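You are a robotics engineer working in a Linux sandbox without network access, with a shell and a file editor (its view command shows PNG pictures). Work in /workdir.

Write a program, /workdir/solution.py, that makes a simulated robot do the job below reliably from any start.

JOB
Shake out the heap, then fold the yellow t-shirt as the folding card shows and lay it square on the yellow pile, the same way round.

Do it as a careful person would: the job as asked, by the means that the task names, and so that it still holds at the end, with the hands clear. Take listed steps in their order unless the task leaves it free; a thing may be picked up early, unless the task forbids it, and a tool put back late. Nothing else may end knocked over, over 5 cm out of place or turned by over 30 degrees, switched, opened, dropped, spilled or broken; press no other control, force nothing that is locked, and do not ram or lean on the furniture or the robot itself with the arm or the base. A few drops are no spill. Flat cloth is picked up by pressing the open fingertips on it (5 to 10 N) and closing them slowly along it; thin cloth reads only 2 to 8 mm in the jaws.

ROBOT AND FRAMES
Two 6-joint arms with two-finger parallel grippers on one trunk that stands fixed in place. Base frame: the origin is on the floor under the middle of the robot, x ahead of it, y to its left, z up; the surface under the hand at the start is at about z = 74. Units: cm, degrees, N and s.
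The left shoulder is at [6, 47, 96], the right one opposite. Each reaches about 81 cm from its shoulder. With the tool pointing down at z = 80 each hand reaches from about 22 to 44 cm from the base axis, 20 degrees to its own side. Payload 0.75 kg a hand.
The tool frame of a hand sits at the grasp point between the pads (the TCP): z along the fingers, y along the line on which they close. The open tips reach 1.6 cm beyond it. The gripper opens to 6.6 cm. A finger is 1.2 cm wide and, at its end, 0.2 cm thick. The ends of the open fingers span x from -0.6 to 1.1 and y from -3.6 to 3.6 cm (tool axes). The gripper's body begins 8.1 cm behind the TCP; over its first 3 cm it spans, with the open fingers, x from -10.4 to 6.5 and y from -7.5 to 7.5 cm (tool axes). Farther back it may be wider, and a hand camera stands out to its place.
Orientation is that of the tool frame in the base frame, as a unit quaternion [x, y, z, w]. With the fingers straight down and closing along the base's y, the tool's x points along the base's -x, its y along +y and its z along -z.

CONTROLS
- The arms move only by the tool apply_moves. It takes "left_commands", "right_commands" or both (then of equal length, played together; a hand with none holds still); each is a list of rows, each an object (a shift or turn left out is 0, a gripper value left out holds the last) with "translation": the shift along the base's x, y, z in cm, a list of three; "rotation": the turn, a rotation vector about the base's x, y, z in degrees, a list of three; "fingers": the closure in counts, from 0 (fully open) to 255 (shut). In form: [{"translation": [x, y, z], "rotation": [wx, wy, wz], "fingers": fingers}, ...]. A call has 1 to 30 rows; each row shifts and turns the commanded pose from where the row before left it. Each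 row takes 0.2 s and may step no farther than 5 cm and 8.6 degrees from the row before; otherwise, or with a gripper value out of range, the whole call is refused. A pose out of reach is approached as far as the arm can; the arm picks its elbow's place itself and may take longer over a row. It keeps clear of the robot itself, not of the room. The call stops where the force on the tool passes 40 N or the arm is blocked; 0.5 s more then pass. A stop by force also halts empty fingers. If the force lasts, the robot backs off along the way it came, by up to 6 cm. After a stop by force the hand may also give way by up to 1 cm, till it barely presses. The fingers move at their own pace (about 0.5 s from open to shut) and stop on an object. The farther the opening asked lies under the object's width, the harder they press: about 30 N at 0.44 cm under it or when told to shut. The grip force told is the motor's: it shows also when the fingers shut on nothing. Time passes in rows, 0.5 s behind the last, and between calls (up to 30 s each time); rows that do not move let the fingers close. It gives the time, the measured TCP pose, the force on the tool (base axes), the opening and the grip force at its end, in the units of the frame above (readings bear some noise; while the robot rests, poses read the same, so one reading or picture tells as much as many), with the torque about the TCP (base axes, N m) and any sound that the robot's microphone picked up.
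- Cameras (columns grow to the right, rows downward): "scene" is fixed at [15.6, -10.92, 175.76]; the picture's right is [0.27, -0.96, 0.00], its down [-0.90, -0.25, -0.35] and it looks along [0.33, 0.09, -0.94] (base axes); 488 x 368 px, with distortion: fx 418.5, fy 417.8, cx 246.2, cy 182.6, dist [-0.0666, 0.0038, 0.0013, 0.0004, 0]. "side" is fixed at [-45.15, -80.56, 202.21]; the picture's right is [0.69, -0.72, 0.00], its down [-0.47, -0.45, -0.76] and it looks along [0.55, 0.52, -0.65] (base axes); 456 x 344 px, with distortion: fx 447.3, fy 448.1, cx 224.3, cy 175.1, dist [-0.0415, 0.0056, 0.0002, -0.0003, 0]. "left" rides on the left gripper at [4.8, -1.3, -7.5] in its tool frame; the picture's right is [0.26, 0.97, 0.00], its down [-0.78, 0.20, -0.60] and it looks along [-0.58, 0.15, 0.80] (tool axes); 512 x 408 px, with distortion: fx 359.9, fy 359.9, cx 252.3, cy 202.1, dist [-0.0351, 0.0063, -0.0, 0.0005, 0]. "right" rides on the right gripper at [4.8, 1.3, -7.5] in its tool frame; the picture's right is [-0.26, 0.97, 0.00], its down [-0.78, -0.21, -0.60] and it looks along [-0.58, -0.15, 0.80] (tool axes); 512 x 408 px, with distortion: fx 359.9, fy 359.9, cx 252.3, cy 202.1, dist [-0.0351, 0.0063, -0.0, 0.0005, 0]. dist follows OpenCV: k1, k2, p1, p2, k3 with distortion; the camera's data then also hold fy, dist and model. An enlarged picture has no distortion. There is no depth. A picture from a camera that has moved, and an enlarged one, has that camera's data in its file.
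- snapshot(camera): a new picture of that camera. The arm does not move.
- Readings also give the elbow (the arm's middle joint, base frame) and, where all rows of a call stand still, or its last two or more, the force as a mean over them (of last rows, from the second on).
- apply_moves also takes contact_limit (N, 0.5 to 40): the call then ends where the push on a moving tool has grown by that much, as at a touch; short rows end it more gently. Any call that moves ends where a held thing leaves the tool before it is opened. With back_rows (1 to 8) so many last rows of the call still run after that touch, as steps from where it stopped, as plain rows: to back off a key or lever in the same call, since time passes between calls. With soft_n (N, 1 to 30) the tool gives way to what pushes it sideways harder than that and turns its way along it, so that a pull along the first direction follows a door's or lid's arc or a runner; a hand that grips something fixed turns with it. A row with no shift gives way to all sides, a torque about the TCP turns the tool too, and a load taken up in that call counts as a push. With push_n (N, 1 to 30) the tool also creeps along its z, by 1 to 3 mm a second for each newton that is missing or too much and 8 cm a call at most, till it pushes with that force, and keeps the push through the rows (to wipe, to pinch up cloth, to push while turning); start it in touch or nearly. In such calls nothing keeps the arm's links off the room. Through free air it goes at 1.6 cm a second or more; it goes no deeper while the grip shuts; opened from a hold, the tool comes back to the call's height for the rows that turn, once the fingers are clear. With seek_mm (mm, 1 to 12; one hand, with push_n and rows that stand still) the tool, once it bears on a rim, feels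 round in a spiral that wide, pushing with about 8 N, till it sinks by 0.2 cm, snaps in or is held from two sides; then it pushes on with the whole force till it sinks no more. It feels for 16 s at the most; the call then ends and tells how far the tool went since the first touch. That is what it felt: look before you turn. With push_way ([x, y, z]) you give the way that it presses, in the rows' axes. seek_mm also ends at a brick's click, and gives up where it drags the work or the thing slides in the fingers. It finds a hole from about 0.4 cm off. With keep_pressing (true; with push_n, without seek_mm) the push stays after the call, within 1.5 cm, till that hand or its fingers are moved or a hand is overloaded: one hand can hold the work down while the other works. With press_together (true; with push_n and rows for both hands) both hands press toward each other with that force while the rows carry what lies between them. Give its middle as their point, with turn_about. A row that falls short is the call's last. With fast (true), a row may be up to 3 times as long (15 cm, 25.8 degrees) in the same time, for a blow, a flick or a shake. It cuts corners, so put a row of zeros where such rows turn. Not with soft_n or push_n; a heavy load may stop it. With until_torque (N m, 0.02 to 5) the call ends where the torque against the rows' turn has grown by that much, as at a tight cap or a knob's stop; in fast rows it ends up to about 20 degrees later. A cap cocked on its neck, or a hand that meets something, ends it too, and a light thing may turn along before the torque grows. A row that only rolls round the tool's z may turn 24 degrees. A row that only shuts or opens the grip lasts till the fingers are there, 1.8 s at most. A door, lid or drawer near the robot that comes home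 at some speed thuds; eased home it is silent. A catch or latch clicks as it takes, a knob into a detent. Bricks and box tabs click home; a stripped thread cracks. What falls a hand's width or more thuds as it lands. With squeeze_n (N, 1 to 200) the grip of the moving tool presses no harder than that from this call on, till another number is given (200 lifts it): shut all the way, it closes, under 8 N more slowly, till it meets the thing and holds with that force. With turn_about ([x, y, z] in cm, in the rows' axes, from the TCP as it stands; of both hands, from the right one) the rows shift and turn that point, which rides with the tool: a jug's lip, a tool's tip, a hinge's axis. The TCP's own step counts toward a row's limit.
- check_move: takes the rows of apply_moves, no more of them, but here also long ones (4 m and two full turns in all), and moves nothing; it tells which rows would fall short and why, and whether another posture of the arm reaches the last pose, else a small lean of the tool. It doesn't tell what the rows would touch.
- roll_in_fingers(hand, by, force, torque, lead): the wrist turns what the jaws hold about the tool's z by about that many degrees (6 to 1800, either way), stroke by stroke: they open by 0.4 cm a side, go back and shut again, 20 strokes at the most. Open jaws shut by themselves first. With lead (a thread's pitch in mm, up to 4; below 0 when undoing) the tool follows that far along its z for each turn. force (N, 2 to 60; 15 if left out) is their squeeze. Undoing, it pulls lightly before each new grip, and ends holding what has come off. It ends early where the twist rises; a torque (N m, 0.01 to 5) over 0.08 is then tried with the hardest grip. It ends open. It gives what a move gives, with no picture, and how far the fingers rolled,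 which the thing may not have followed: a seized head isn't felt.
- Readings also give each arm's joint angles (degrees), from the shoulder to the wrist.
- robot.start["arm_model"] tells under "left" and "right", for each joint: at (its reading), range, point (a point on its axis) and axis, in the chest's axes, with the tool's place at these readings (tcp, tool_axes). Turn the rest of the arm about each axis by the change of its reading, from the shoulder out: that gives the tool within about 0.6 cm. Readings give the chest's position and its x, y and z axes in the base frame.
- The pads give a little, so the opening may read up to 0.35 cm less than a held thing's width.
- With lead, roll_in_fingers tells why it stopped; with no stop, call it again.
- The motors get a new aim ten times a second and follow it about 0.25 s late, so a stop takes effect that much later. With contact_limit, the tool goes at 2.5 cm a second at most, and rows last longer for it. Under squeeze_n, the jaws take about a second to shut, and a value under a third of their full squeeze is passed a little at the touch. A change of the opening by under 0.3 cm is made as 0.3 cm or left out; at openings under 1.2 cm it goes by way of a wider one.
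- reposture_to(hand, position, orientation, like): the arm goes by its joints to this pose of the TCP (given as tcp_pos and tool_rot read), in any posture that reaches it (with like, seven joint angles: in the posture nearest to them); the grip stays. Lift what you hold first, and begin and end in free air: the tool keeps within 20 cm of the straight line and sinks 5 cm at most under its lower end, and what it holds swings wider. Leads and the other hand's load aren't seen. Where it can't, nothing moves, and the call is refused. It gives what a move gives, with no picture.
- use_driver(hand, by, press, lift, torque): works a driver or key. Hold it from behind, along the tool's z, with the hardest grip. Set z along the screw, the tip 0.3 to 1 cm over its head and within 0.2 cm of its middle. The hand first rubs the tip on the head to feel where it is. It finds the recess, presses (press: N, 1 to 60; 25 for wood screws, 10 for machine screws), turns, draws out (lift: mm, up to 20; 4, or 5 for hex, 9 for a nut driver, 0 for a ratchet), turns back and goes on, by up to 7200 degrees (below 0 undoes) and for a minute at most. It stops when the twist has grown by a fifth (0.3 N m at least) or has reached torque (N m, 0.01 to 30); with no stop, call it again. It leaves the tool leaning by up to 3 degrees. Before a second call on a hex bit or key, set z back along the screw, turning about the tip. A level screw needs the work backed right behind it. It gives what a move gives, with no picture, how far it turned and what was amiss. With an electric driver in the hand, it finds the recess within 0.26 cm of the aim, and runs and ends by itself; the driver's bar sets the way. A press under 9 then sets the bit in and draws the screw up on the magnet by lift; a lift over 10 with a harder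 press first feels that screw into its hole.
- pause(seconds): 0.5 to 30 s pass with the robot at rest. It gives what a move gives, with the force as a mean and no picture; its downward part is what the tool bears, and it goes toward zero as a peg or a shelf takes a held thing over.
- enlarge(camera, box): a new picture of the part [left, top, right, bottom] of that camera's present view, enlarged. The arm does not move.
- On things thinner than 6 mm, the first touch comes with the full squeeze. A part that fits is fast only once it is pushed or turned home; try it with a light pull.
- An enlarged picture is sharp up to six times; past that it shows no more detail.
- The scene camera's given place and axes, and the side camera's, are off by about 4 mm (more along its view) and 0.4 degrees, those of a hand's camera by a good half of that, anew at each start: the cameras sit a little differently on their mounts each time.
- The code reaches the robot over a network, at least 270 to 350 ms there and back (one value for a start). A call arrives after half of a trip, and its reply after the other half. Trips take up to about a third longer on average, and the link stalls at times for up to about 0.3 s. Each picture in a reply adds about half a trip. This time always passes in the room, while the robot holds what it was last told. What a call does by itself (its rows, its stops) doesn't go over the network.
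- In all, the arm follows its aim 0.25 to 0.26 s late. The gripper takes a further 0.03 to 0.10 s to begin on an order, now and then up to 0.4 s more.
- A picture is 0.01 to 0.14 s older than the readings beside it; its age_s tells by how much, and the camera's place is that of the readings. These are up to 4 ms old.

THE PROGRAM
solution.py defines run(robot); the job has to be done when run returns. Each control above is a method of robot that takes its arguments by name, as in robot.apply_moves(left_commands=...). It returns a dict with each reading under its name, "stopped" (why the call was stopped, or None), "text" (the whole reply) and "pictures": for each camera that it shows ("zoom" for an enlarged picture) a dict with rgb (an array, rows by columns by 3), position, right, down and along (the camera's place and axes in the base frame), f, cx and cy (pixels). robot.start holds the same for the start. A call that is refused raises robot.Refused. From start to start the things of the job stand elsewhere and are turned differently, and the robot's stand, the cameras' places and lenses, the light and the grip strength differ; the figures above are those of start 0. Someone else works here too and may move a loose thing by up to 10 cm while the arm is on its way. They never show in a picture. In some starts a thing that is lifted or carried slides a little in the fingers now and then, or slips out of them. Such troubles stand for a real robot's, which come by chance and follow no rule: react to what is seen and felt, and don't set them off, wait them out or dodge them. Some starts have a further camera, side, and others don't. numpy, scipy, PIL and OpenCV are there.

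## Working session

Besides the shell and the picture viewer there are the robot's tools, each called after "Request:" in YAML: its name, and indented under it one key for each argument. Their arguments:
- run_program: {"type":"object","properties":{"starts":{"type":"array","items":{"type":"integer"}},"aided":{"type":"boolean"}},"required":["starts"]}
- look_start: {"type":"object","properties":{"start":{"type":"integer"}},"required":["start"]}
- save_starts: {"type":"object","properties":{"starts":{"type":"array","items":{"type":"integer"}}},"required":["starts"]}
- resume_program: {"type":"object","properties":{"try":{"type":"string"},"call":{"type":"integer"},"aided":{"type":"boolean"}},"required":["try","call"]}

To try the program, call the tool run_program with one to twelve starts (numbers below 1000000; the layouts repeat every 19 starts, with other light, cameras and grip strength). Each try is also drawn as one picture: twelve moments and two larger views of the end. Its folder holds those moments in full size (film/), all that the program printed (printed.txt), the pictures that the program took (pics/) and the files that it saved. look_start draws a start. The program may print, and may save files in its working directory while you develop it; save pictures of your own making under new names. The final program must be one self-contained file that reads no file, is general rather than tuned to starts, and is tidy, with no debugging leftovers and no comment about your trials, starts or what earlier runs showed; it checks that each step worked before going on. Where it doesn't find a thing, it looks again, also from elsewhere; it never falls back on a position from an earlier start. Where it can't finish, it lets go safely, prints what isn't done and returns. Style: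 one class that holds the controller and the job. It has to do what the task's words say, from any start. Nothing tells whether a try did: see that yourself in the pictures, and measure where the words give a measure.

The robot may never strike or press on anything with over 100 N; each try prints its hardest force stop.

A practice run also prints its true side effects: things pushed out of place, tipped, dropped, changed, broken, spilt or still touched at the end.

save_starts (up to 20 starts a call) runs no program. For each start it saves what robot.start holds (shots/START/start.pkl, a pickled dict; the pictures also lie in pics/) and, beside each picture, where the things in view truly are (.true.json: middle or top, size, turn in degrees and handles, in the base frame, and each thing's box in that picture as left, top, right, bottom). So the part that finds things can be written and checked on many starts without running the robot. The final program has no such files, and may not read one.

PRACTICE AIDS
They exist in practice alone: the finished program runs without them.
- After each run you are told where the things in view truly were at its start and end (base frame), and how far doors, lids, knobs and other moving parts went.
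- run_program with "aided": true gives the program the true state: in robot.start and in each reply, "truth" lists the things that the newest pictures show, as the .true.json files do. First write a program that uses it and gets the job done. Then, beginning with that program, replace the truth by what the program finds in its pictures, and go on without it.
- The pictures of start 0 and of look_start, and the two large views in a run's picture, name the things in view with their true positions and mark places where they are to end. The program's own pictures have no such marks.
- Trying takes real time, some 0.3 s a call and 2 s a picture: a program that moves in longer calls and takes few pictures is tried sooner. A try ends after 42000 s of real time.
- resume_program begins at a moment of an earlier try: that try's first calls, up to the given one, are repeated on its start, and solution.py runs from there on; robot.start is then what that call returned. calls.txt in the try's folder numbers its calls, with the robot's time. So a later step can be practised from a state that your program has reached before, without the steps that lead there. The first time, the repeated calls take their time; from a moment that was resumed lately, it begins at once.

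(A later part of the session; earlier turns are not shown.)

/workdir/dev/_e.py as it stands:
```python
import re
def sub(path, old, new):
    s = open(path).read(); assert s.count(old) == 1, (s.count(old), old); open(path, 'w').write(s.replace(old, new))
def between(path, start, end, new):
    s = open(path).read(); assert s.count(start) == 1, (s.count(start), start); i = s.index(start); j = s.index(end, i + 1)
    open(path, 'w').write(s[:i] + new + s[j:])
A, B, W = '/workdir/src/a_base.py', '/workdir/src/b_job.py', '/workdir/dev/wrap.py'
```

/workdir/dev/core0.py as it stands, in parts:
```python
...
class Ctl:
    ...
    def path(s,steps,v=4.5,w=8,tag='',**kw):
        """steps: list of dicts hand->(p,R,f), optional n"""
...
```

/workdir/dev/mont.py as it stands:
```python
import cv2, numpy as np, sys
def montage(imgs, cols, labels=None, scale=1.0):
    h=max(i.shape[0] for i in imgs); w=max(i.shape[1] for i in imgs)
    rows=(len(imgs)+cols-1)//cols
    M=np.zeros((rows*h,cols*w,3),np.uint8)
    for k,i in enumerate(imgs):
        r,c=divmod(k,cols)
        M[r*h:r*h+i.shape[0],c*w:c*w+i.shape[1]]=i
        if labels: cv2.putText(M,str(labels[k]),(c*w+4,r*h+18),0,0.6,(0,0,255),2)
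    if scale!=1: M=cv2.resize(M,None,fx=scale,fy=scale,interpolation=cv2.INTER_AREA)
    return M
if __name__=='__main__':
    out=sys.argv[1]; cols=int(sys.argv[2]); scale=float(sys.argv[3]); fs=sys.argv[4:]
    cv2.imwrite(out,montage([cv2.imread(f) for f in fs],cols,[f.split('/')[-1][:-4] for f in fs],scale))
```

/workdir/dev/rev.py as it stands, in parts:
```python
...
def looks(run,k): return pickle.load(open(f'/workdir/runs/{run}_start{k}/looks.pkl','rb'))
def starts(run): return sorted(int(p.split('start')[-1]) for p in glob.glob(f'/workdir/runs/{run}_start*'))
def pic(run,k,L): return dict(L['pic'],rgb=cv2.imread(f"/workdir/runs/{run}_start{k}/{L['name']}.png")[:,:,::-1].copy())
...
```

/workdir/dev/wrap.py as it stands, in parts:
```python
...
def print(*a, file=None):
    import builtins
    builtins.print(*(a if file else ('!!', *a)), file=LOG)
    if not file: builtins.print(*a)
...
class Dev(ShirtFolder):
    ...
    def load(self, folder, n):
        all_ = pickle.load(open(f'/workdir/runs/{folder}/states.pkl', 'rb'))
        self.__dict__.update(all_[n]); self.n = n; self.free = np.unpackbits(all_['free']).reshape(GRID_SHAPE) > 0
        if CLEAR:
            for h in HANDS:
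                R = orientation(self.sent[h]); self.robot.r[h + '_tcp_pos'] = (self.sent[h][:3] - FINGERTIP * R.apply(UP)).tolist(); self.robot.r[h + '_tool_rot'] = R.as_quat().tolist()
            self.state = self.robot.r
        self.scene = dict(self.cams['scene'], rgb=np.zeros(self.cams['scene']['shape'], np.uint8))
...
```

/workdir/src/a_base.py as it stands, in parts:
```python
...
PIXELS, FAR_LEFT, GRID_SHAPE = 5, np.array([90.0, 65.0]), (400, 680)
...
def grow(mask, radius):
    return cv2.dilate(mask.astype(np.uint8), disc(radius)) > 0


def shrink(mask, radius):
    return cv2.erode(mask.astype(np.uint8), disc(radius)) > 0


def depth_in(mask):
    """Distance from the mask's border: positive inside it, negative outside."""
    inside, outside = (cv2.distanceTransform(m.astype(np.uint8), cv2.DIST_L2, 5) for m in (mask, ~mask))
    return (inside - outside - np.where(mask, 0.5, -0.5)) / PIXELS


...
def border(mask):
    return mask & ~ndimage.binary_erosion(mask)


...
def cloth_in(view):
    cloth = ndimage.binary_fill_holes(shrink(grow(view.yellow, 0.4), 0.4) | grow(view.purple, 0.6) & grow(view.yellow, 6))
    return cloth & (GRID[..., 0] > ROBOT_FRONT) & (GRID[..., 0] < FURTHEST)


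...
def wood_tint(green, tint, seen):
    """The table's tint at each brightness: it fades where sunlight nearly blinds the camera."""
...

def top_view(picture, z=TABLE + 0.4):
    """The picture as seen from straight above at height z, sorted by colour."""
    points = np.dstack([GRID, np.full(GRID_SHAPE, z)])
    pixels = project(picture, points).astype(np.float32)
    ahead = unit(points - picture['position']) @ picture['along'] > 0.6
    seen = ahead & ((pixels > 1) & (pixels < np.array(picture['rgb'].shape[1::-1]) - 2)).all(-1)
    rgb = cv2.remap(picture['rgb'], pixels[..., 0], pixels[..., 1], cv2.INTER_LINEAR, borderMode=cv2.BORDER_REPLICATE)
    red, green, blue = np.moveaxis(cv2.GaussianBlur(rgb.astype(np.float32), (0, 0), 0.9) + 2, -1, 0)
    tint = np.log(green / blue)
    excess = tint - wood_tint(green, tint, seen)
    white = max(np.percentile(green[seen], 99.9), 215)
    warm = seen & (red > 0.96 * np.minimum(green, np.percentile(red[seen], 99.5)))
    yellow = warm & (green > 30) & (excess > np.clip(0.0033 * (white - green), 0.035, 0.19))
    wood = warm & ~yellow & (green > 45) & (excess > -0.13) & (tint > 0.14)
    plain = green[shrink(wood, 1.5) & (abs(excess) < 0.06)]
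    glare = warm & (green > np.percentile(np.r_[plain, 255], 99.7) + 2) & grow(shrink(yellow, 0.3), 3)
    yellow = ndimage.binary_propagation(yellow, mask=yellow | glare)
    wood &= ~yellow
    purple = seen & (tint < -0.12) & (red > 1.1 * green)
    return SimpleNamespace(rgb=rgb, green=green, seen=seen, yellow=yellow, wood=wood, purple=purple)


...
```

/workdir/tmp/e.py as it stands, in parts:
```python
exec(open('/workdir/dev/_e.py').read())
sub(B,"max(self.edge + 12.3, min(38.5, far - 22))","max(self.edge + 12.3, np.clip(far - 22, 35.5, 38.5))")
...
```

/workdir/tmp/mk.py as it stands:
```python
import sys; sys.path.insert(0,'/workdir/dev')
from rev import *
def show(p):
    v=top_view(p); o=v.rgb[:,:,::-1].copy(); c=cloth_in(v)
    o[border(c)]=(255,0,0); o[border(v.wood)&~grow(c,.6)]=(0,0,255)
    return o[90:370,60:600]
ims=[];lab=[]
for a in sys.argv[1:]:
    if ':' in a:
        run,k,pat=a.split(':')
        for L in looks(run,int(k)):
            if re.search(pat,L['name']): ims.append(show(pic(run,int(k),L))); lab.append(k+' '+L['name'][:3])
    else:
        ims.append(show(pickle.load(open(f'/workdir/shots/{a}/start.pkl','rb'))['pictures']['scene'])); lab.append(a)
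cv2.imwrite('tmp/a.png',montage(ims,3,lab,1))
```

View /workdir/tmp/a.png

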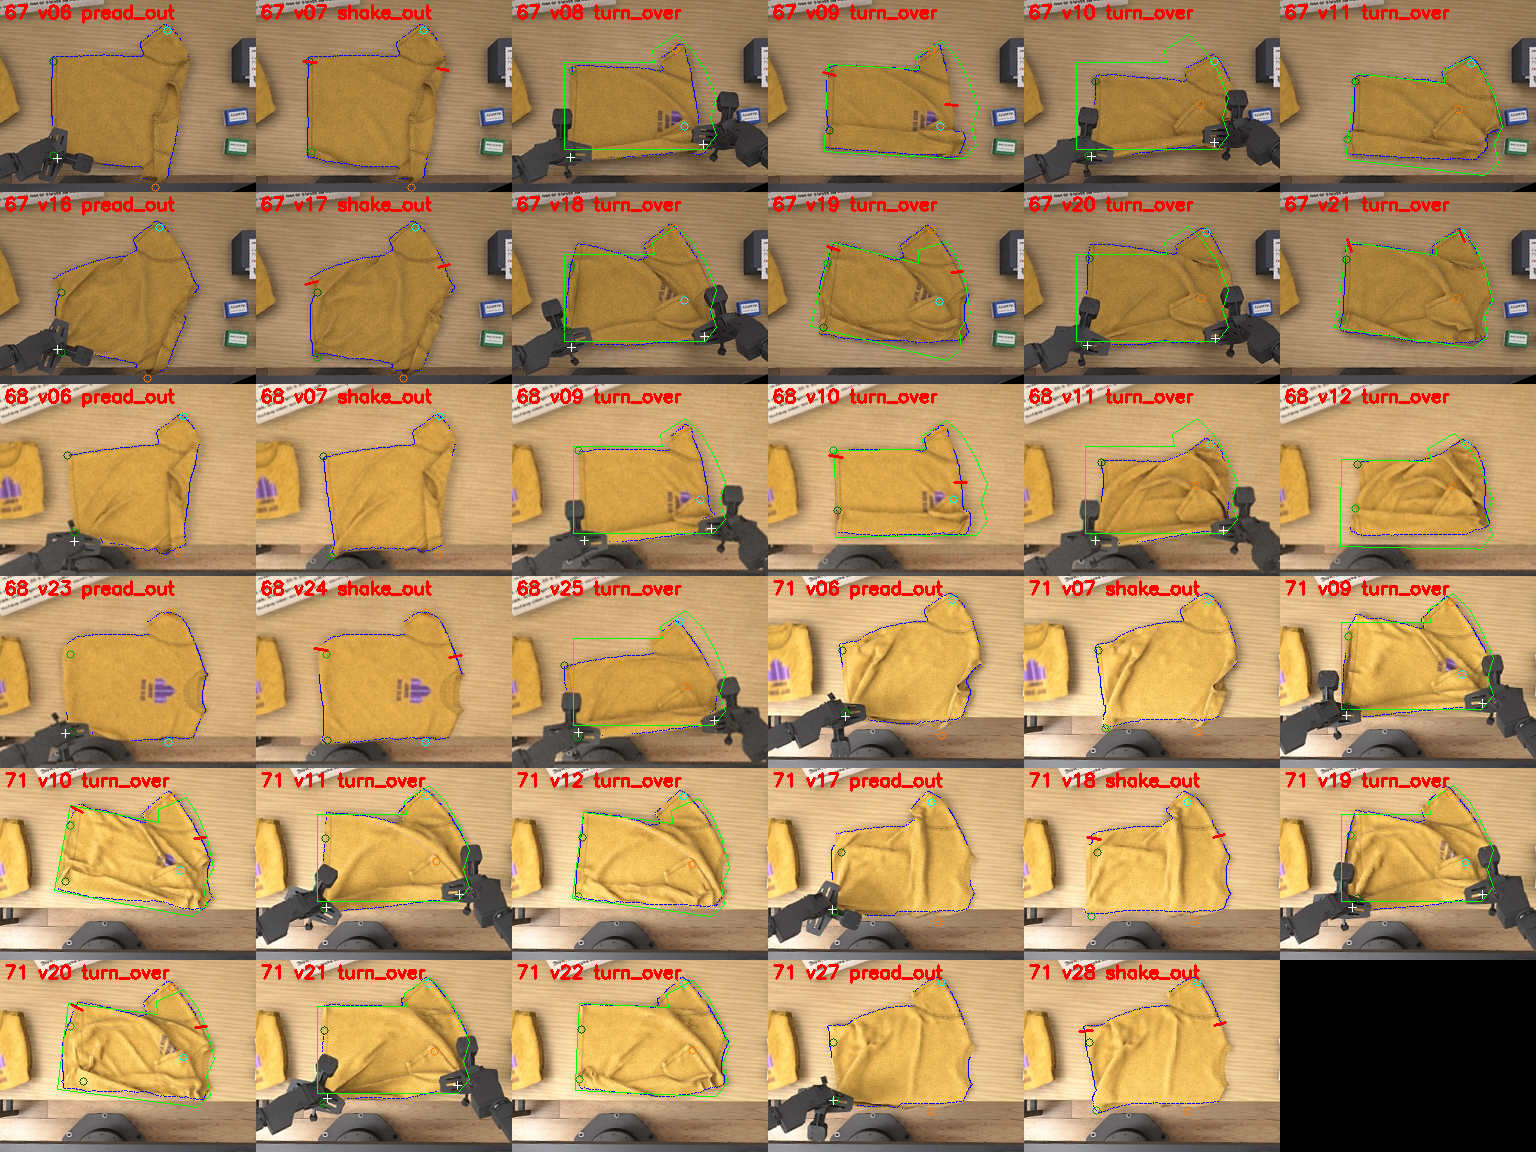

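```bash
cd /workdir; PX=2.8 COLS=7 python dev/rev.py 043 'take|hang|spread' 66 83 && echo ok; grep -B12 -A3 "was stopped" runs/043_start83/log.txt | cut -c1-260 | head -40
```

```text
34
ok
[172] spread_out 12r wall 6524 t 387.4  left joints allow a turn about the tool's z of: [20.0, -320.0] | right joints allow a turn about the tool's z of: [190.0, -160.0]
     l [54.1, 11.5, 129.3, 53.6, -39.7, -184.4] err [0.0, -0.7, -1.8] F [0.1, -0.4, -0.9] w 0.2 q [36, 16, 0, 46, 1, 50, -148]
     r [52.3, -18.5, 136.6, 61.3, 36.3, 45.2] err [1.2, 0.5, -1.1] F [1.6, 2.0, 1.8] w 0.2 q [29, 6, 0, 47, 2, 53, -16]
[173] spread_out 12r wall 6563 t 390.8  left joints allow a turn about the tool's z of: [20.0, -320.0] | right joints allow a turn about the tool's z of: [190.0, -160.0]
     l [54.4, 11.6, 129.5, 53.6, -40.0, -184.3] err [0.4, -0.6, -1.6] F [-0.3, -0.7, -2.1] w 0.2 q [36, 17, 0, 44, 2, 51, -149]
     r [52.3, -18.4, 136.2, 60.8, 35.9, 45.2] err [1.2, 0.7, -1.5] F [-0.6, 0.3, -1.9] w 0.2 q [29, 7, 0, 47, 1, 54, -16]
[174] spread_out 8r wall 6599 t 393.3  left joints allow a turn about the tool's z of: [20.0, -320.0] | right joints allow a turn about the tool's z of: [200.0, -150.0]
     l [60.7, 9.9, 122.8, 56.5, -38.8, -184.3] err [-0.3, -0.2, -0.3] F [-0.6, 0.5, 0.7] w 0.2 q [34, 25, 0, 46, 2, 39, -151]
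     r [71.5, -19.4, 128.1, 83.6, 34.3, 45.1] err [0.9, 0.1, -1.6] F [-5.5, -1.1, -3.0] w 0.2 q [21, 33, 0, 39, 5, 16, -27]
[175] spread_out 23r wall 6669 t 398.4 stopped in row 18 (left hand): the held thing left the tool; the commanded pose is now the measured one 
     l [39.9, 14.1, 81.9, -2.5, 1.8, -184.0] err [10.2, -0.1, 6.2] F [0.5, -0.3, 0.8] w 0.08 q [44, 35, 0, 82, 2, 65, -141]
     r [37.9, -18.2, 88.8, -0.7, -0.1, 44.8] err [17.4, -1.9, 12.2] F [0.4, 0.4, 0.3] w 0.2 q [41, 19, 0, 95, 0, 65, -4]
!! EXPECT a move was stopped (stopped in row 18 (left hand): the held thing left the tool; the commanded pose is now the measured one)
!! A step went wrong: a move was stopped (stopped in row 18 (left hand): the held thing left the tool; the commanded pose is now the measured one).
== lay_aside call 175 wall 6669 t 398.4
[176] lay_aside 20r wall 6750 t 403.4  left joints allow a turn about the tool's z of: [40.0, -310.0] | right joints allow a turn about the tool's z of: [180.0, -170.0]
     l [42.1, 2.9, 76.5, 0.6, -0.5, -183.9] err [0.1, -0.1, 0.5] F [0.2, 0.6, 0.8] w 0.08 q [51, 58, 0, 49, 1, 71, -134]
```

View /workdir/tmp/a.png

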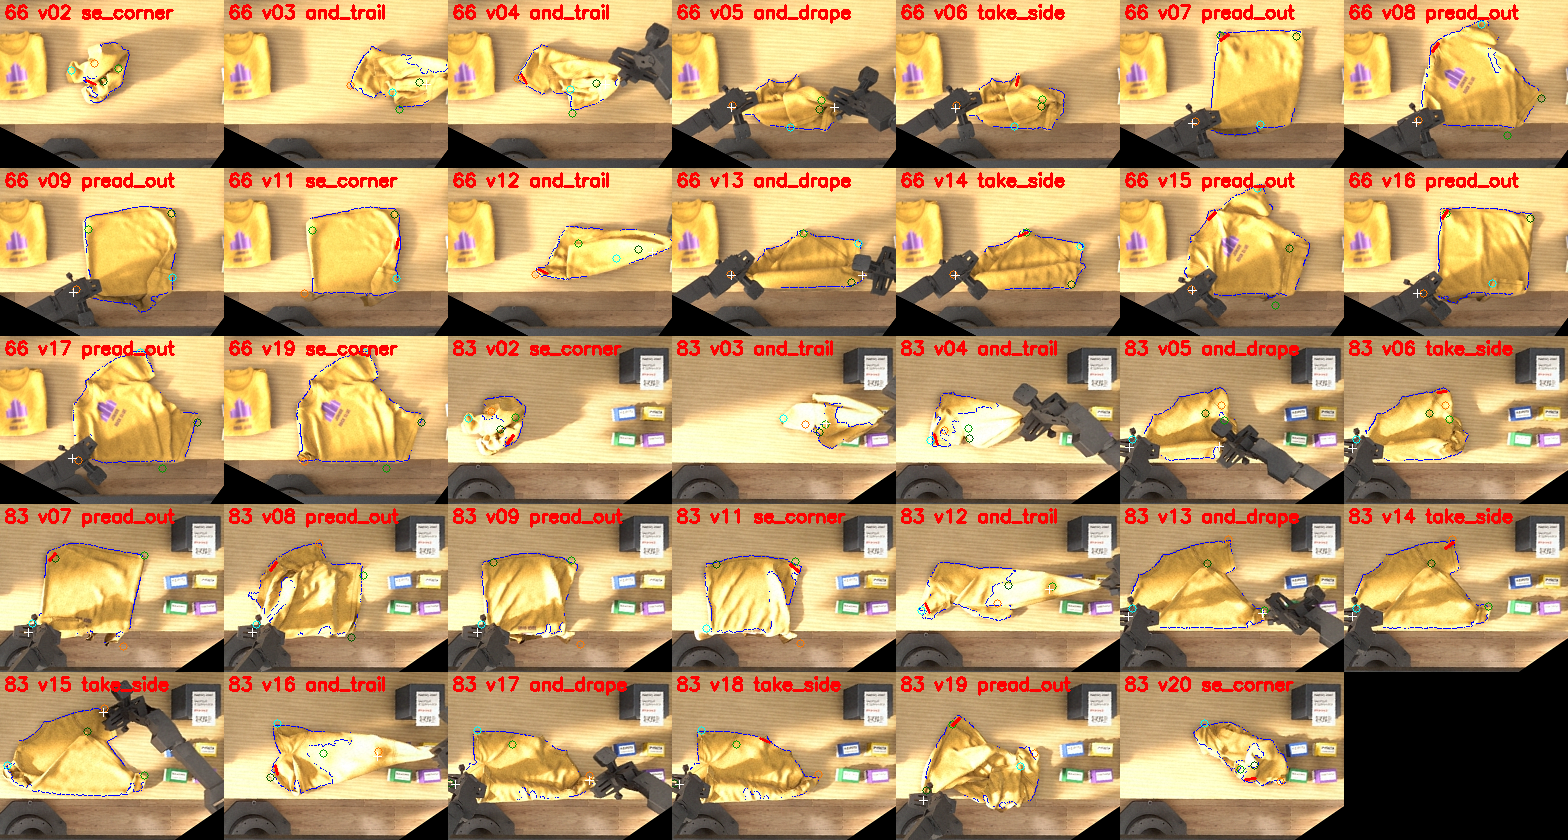

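```bash
cd /workdir; cat > tmp/zz.py <<'E'
import sys; sys.path.insert(0,'/workdir/dev')
from rev import *
def get(a):
    if ':' in a:
        run,k,pat=a.split(':'); return pic(run,int(k),[L for L in looks(run,int(k)) if re.search(pat,L['name'])][0])
    return pickle.load(open(f'/workdir/shots/{a}/start.pkl','rb'))['pictures']['scene']
ims=[];lab=[]
for a in sys.argv[1:]:
    v=top_view(get(a)); f=cv2.GaussianBlur(v.rgb.astype(np.float32),(0,0),0.9)+2; red,green,blue=np.moveaxis(f,-1,0)
    tint=np.log(green/blue); ex=tint-wood_tint(green,tint,v.seen)
    g=np.hypot(*np.gradient(ndimage.gaussian_filter(np.log(blue),1.0)))
    o=v.rgb[:,:,::-1].copy(); o[border(cloth_in(v))]=(255,0,0)
    for im in(o,cv2.applyColorMap(np.clip(ex*500+100,0,255).astype(np.uint8),cv2.COLORMAP_TURBO),cv2.cvtColor(np.clip((blue-80)*1.5,0,255).astype(np.uint8),cv2.COLOR_GRAY2BGR),cv2.applyColorMap(np.clip(g*4000,0,255).astype(np.uint8),cv2.COLORMAP_TURBO)):
        ims.append(im[120:330,150:550]); lab.append(a)
cv2.imwrite('tmp/a.png',montage(ims,4,lab,1))
E
python tmp/zz.py 043:66:v02 043:83:v02 043:83:v12 043:83:v11 043:59:v11 && python tmp/gl.py 043:66:v02 043:83:v02 043:83:v12 && cp tmp/a.png tmp/b.png && python tmp/zz.py 043:66:v02 043:83:v02 043:83:v12 043:83:v11 043:59:v11
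```

```text
043:66:v02 white 257.0 wood top [241. 254. 255.] red top [257. 257.]
043:83:v02 white 257.0 wood top [245. 256. 257.] red top [257. 257.]
043:83:v12 white 257.0 wood top [221. 257. 257.] red top [257. 257.]
```

View /workdir/tmp/a.png

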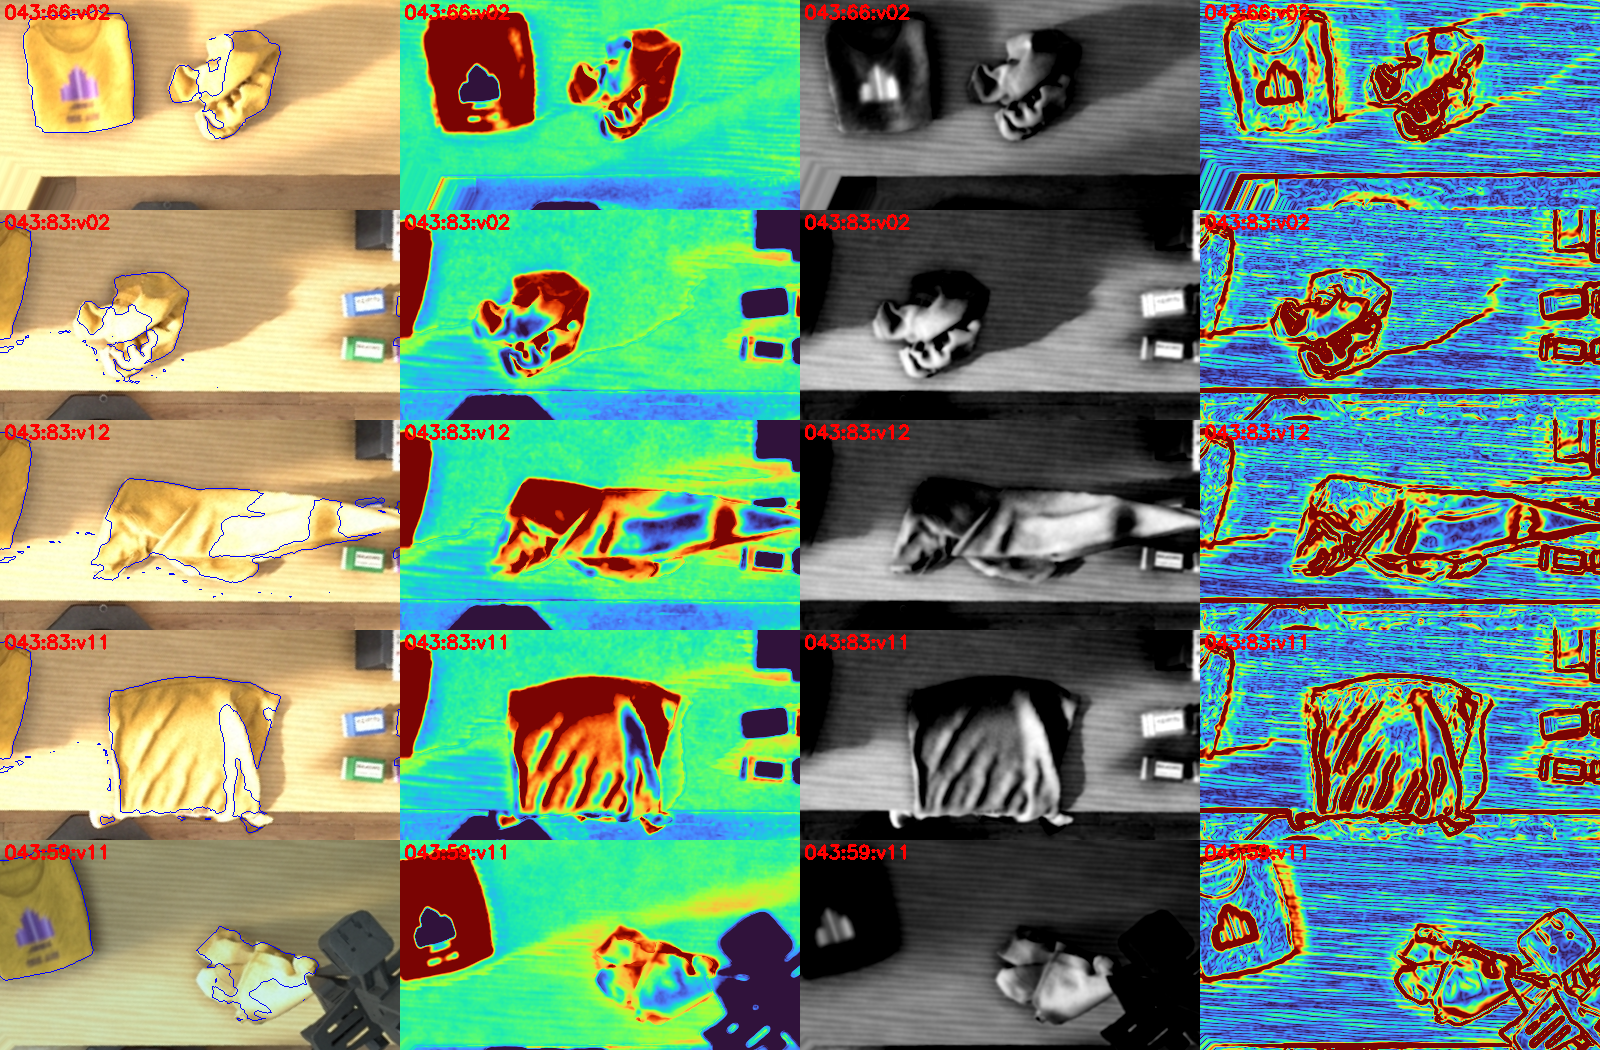

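```bash
cd /workdir; python - <<'E'
exec(open('/workdir/dev/_e.py').read())
between(A,"    plain = green[shrink(wood, 1.5)","    wood &= ~yellow\n","""    glare = warm & (green > white - 32) & ~open_table(blue, shrink(yellow, 0.3))
    yellow = ndimage.binary_propagation(shrink(yellow, 0.3), mask=yellow | glare)
""")
sub(A,"def top_view(picture",'''def open_table(blue, cloth):
    """What joins the table far from the cloth with no edge between: that tells the two apart even in glare."""
    calm = shrink(ndimage.gaussian_gradient_magnitude(np.log(blue), 2) < 0.014, 0.2) & ~cloth
    far = depth_in(cloth) < -6
    return far | grow(ndimage.binary_propagation(calm & far, mask=calm), 1.0)


def top_view(picture''')
E
sed -n '/^def open_table/,/^def merged/p' src/a_base.py; sed -i 's/return o\[90:370,60:600\]/return o[110:350,130:530]/; s/montage(ims,3/montage(ims,4/' tmp/mk.py; python tmp/mk.py 204 205 217 238 '043:59:v03|v07|v11|drape' '043:66:v02|v03|v08|v12' '043:83:v02|v03|v04|v08|v11|v12|v16|v20' && echo ok
```

```text
def open_table(blue, cloth):
    """What joins the table far from the cloth with no edge between: that tells the two apart even in glare."""
    calm = shrink(ndimage.gaussian_gradient_magnitude(np.log(blue), 2) < 0.014, 0.2) & ~cloth
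    far = depth_in(cloth) < -6
    return far | grow(ndimage.binary_propagation(calm & far, mask=calm), 1.0)


def top_view(picture, z=TABLE + 0.4):
    """The picture as seen from straight above at height z, sorted by colour."""
    points = np.dstack([GRID, np.full(GRID_SHAPE, z)])
    pixels = project(picture, points).astype(np.float32)
    ahead = unit(points - picture['position']) @ picture['along'] > 0.6
    seen = ahead & ((pixels > 1) & (pixels < np.array(picture['rgb'].shape[1::-1]) - 2)).all(-1)
    rgb = cv2.remap(picture['rgb'], pixels[..., 0], pixels[..., 1], cv2.INTER_LINEAR, borderMode=cv2.BORDER_REPLICATE)
    red, green, blue = np.moveaxis(cv2.GaussianBlur(rgb.astype(np.float32), (0, 0), 0.9) + 2, -1, 0)
    tint = np.log(green / blue)
    excess = tint - wood_tint(green, tint, seen)
    white = max(np.percentile(green[seen], 99.9), 215)
    warm = seen & (red > 0.96 * np.minimum(green, np.percentile(red[seen], 99.5)))
    yellow = warm & (green > 30) & (excess > np.clip(0.0033 * (white - green), 0.035, 0.19))
    wood = warm & ~yellow & (green > 45) & (excess > -0.13) & (tint > 0.14)
    glare = warm & (green > white - 32) & ~open_table(blue, shrink(yellow, 0.3))
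    yellow = ndimage.binary_propagation(shrink(yellow, 0.3), mask=yellow | glare)
    wood &= ~yellow
    purple = seen & (tint < -0.12) & (red > 1.1 * green)
    return SimpleNamespace(rgb=rgb, green=green, seen=seen, yellow=yellow, wood=wood, purple=purple)


def merged(first, *others):
ok
```

View /workdir/tmp/a.png

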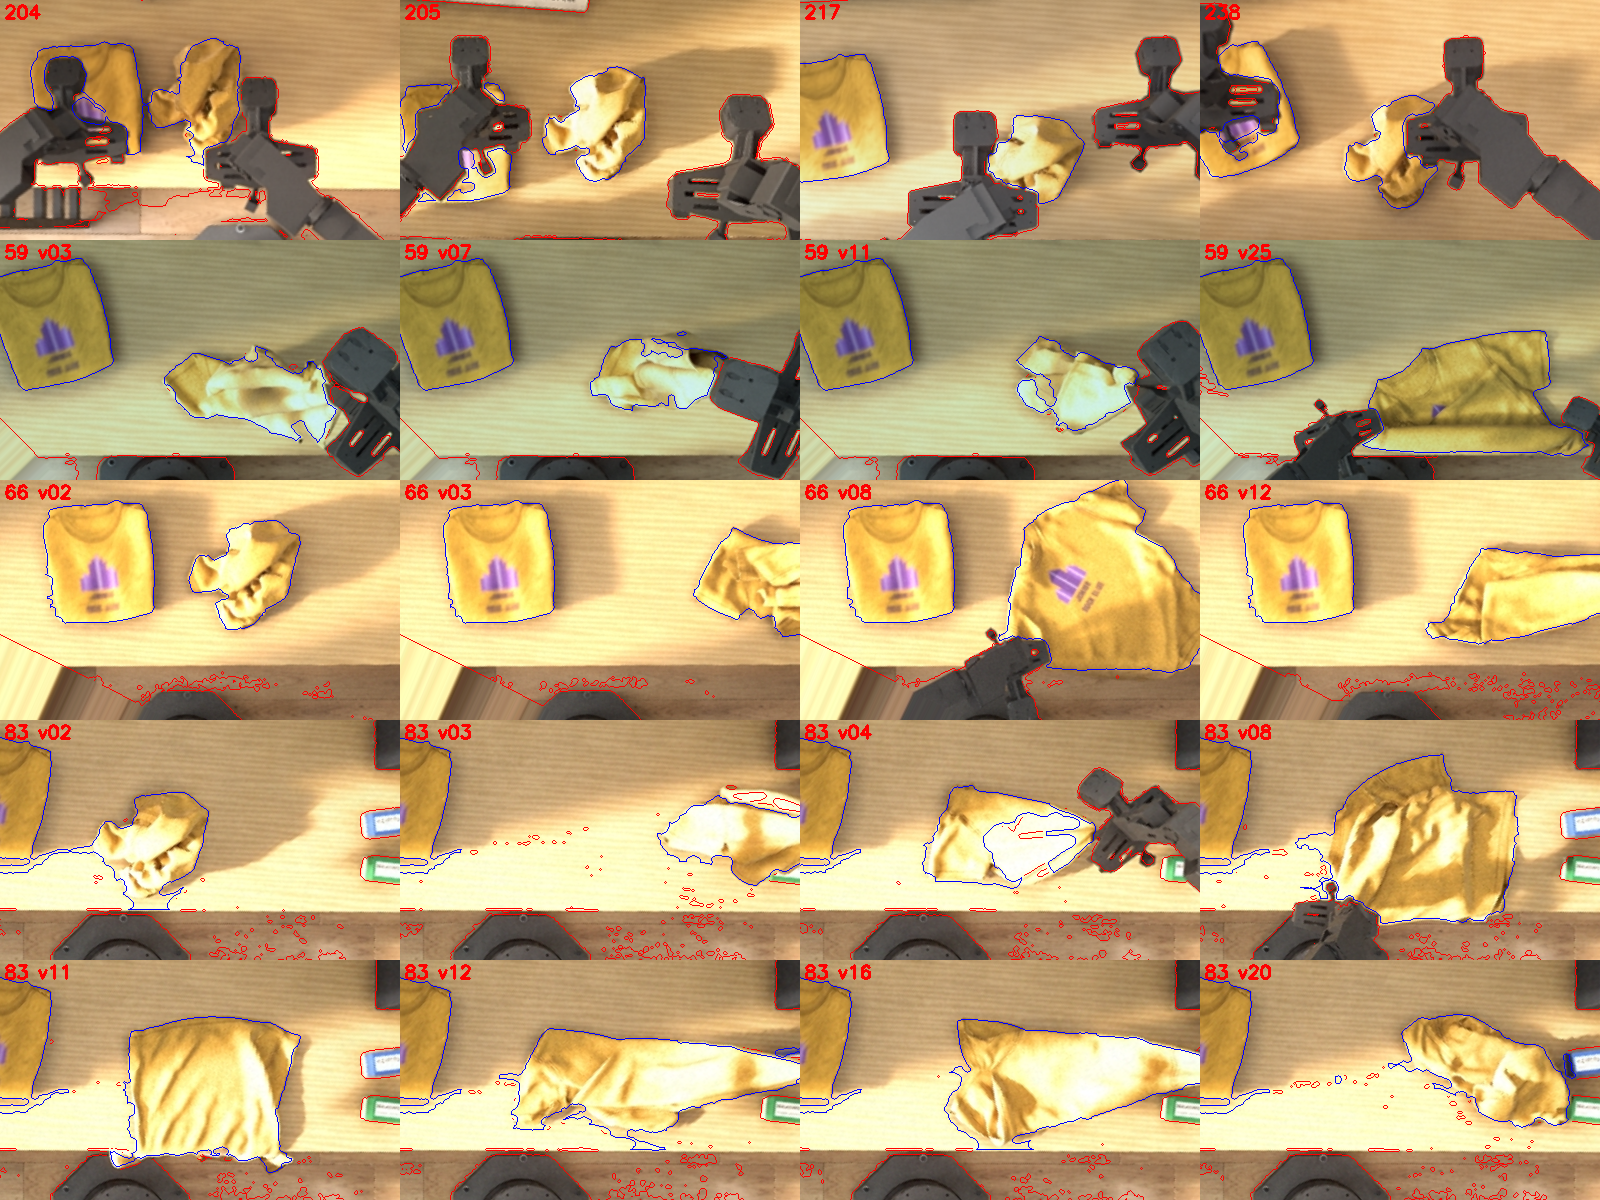

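```bash
cd /workdir; python - <<'E'
exec(open('/workdir/dev/_e.py').read())
between(A,"def open_table(","def top_view(",'''def open_table(blue, cloth):
    """What joins the table far from the cloth with no edge between: that tells the two apart even in glare."""
    far = depth_in(cloth) < -9
    calm = shrink(ndimage.gaussian_gradient_magnitude(np.log(blue), 2) < 0.015, 0.2) & ~cloth
    table = ndimage.binary_propagation(calm & far, mask=calm)
    brightest = ndimage.maximum_filter(ndimage.gaussian_filter(blue, 2) * table, 5 * PIXELS)
    alike = (blue > 0.9 * brightest) & (blue < 1.04 * brightest) & ~cloth
    return far | grow(ndimage.binary_propagation(table, mask=table | alike), 0.4)


''')
sub(A,"    glare = warm & (green > white - 32) & ~open_table(blue, shrink(yellow, 0.3))\n    yellow = ndimage.binary_propagation(shrink(yellow, 0.3), mask=yellow | glare)\n",
"""    sure, glare = shrink(yellow, 0.3), warm & (green > white - 32)
    glaring_cloth = grow(shrink(yellow | glare & ~open_table(blue, sure), 0.8), 0.8)
    yellow = ndimage.binary_propagation(sure, mask=glaring_cloth | yellow & (~glare | grow(sure, 0.6)))
""")
E
python tmp/mk.py 204 205 217 238 '043:59:v03|v07|v11|drape' '043:66:v02|v03|v08|v12' '043:83:v02|v03|v04|v08|v11|v12|v16|v20' && echo ok
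```

```text
ok
```

View /workdir/tmp/a.png

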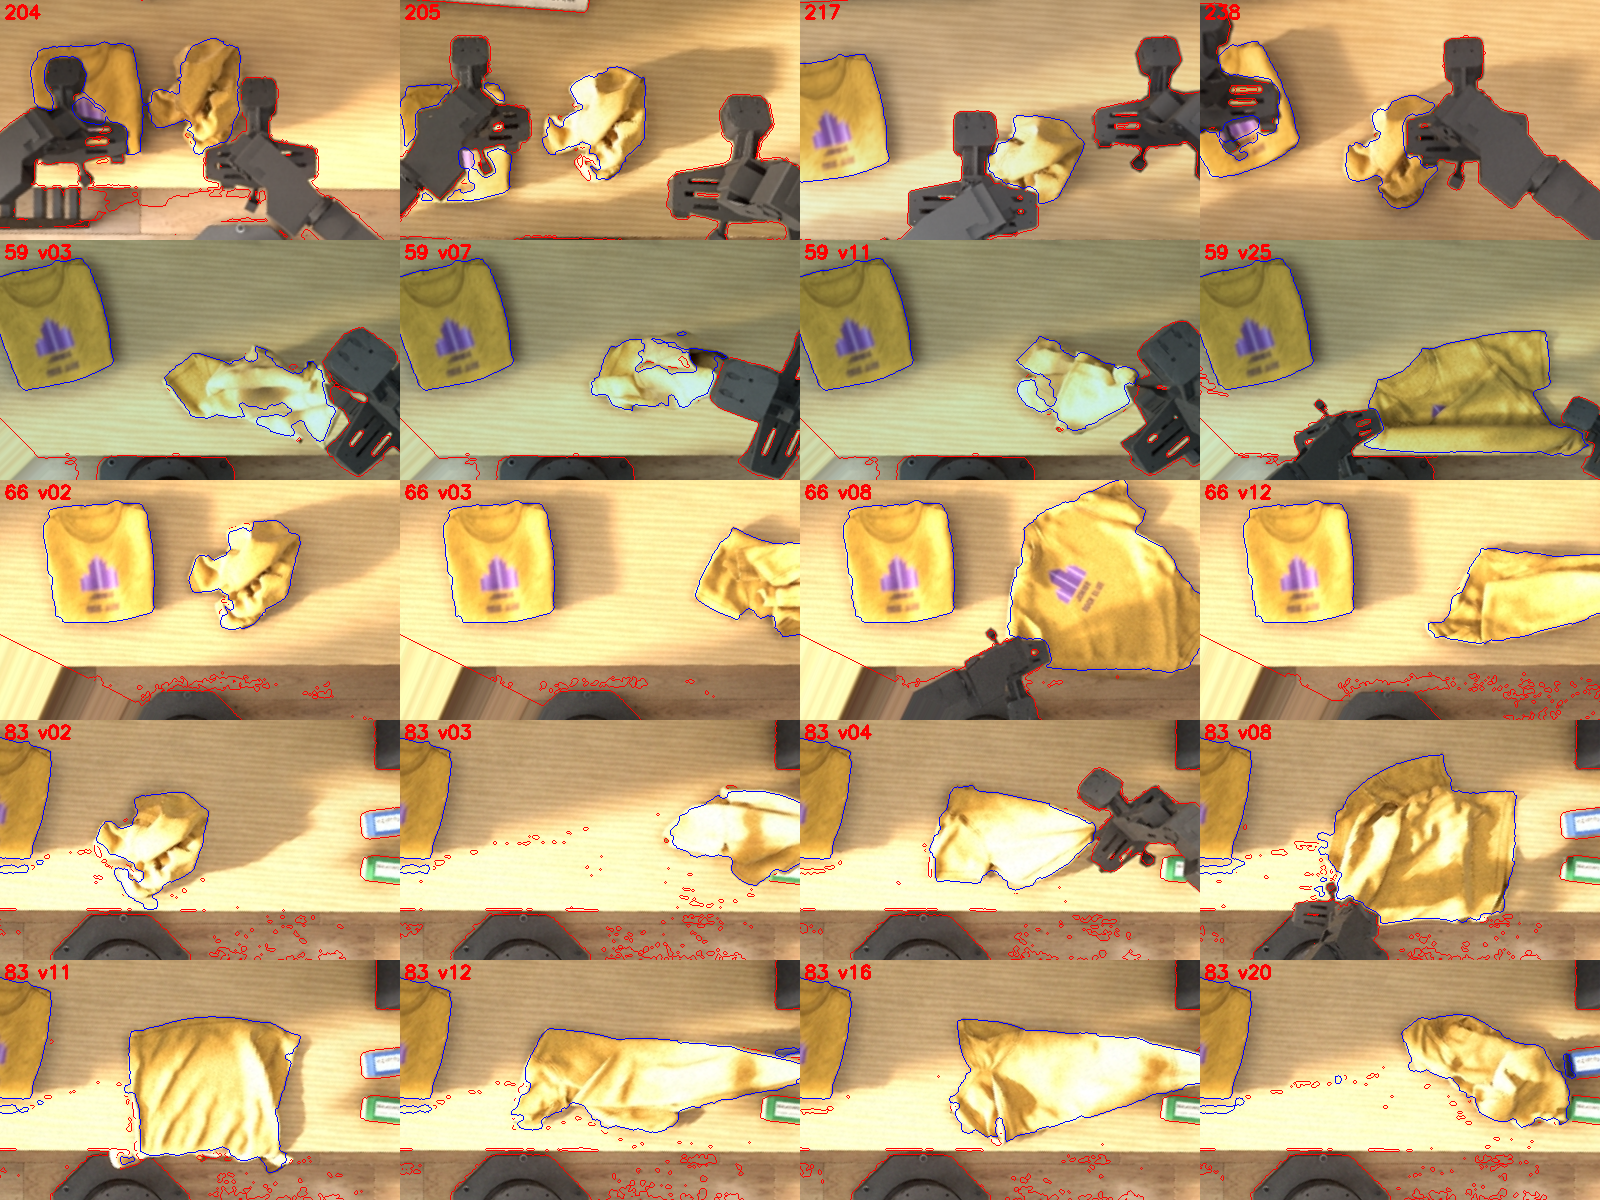

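```bash
cd /workdir; python - <<'E'
exec(open('/workdir/dev/_e.py').read())
between(A,"    yellow = warm & (green > 30)","    purple = seen &","""    yellow = warm & (green > 30) & (excess > np.clip(0.0033 * (white - green), 0.08, 0.19))
    glare = warm & (green > white - 42) & ~open_table(blue, shrink(yellow, 0.3))
    glare = grow(shrink(grow(yellow | glare, 0.4), 1.2), 0.8) & grow(glare, 0.6)
    yellow = ndimage.binary_propagation(shrink(yellow, 0.3), mask=yellow | glare)
    wood = warm & ~yellow & (green > 45) & (excess > -0.13) & (tint > 0.14)
""")
E
python tmp/mk.py 204 205 217 238 '043:59:v03|v07|v11|drape' '043:66:v02|v03|v08|v12' '043:83:v02|v03|v04|v08|v11|v12|v16|v20' && echo ok
cat > tmp/reg2.py <<'E'
import sys,time; sys.path.insert(0,'/workdir/dev')
from rev import *
old={}; exec(open('/workdir/dev/a_base_v3e.py').read(),old)
res=[]
for run in sys.argv[1].split(','):
    for k in starts(run):
        for L in looks(run,k)[1::2]:
            p=pic(run,k,L); a=old['cloth_in'](old['top_view'](p)); t=time.process_time(); v=top_view(p); t=time.process_time()-t; b=cloth_in(v)
            a,b=(grow(shrink(m,1.5),2.5)&m for m in(a,b))
            res.append((int((a^b).sum()/25),run,k,L['name'],v.rgb,a,b))
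print('time',t,np.percentile([r[0] for r in res],[50,75,90,95]))
res.sort(key=lambda r:-r[0]); ims=[];lab=[];cnt={}
for d,run,k,n,rgb,a,b in res:
    if k in(59,66,83) or cnt.get(k,0)>=2: continue
    cnt[k]=cnt.get(k,0)+1
    o=rgb[:,:,::-1].copy(); o[border(a)]=(0,0,255); o[border(b)]=(255,0,0); ims.append(o[80:350,100:630]); lab.append(f'{run} {k} {n[:3]} {d}')
    if len(ims)==12: break
cv2.imwrite('tmp/b.png',montage(ims,3,lab,1))
E
python tmp/reg2.py 041,042,043
```

```text
ok
time 0.11563901499999929 [  3.   26.   84.  114.7]
```

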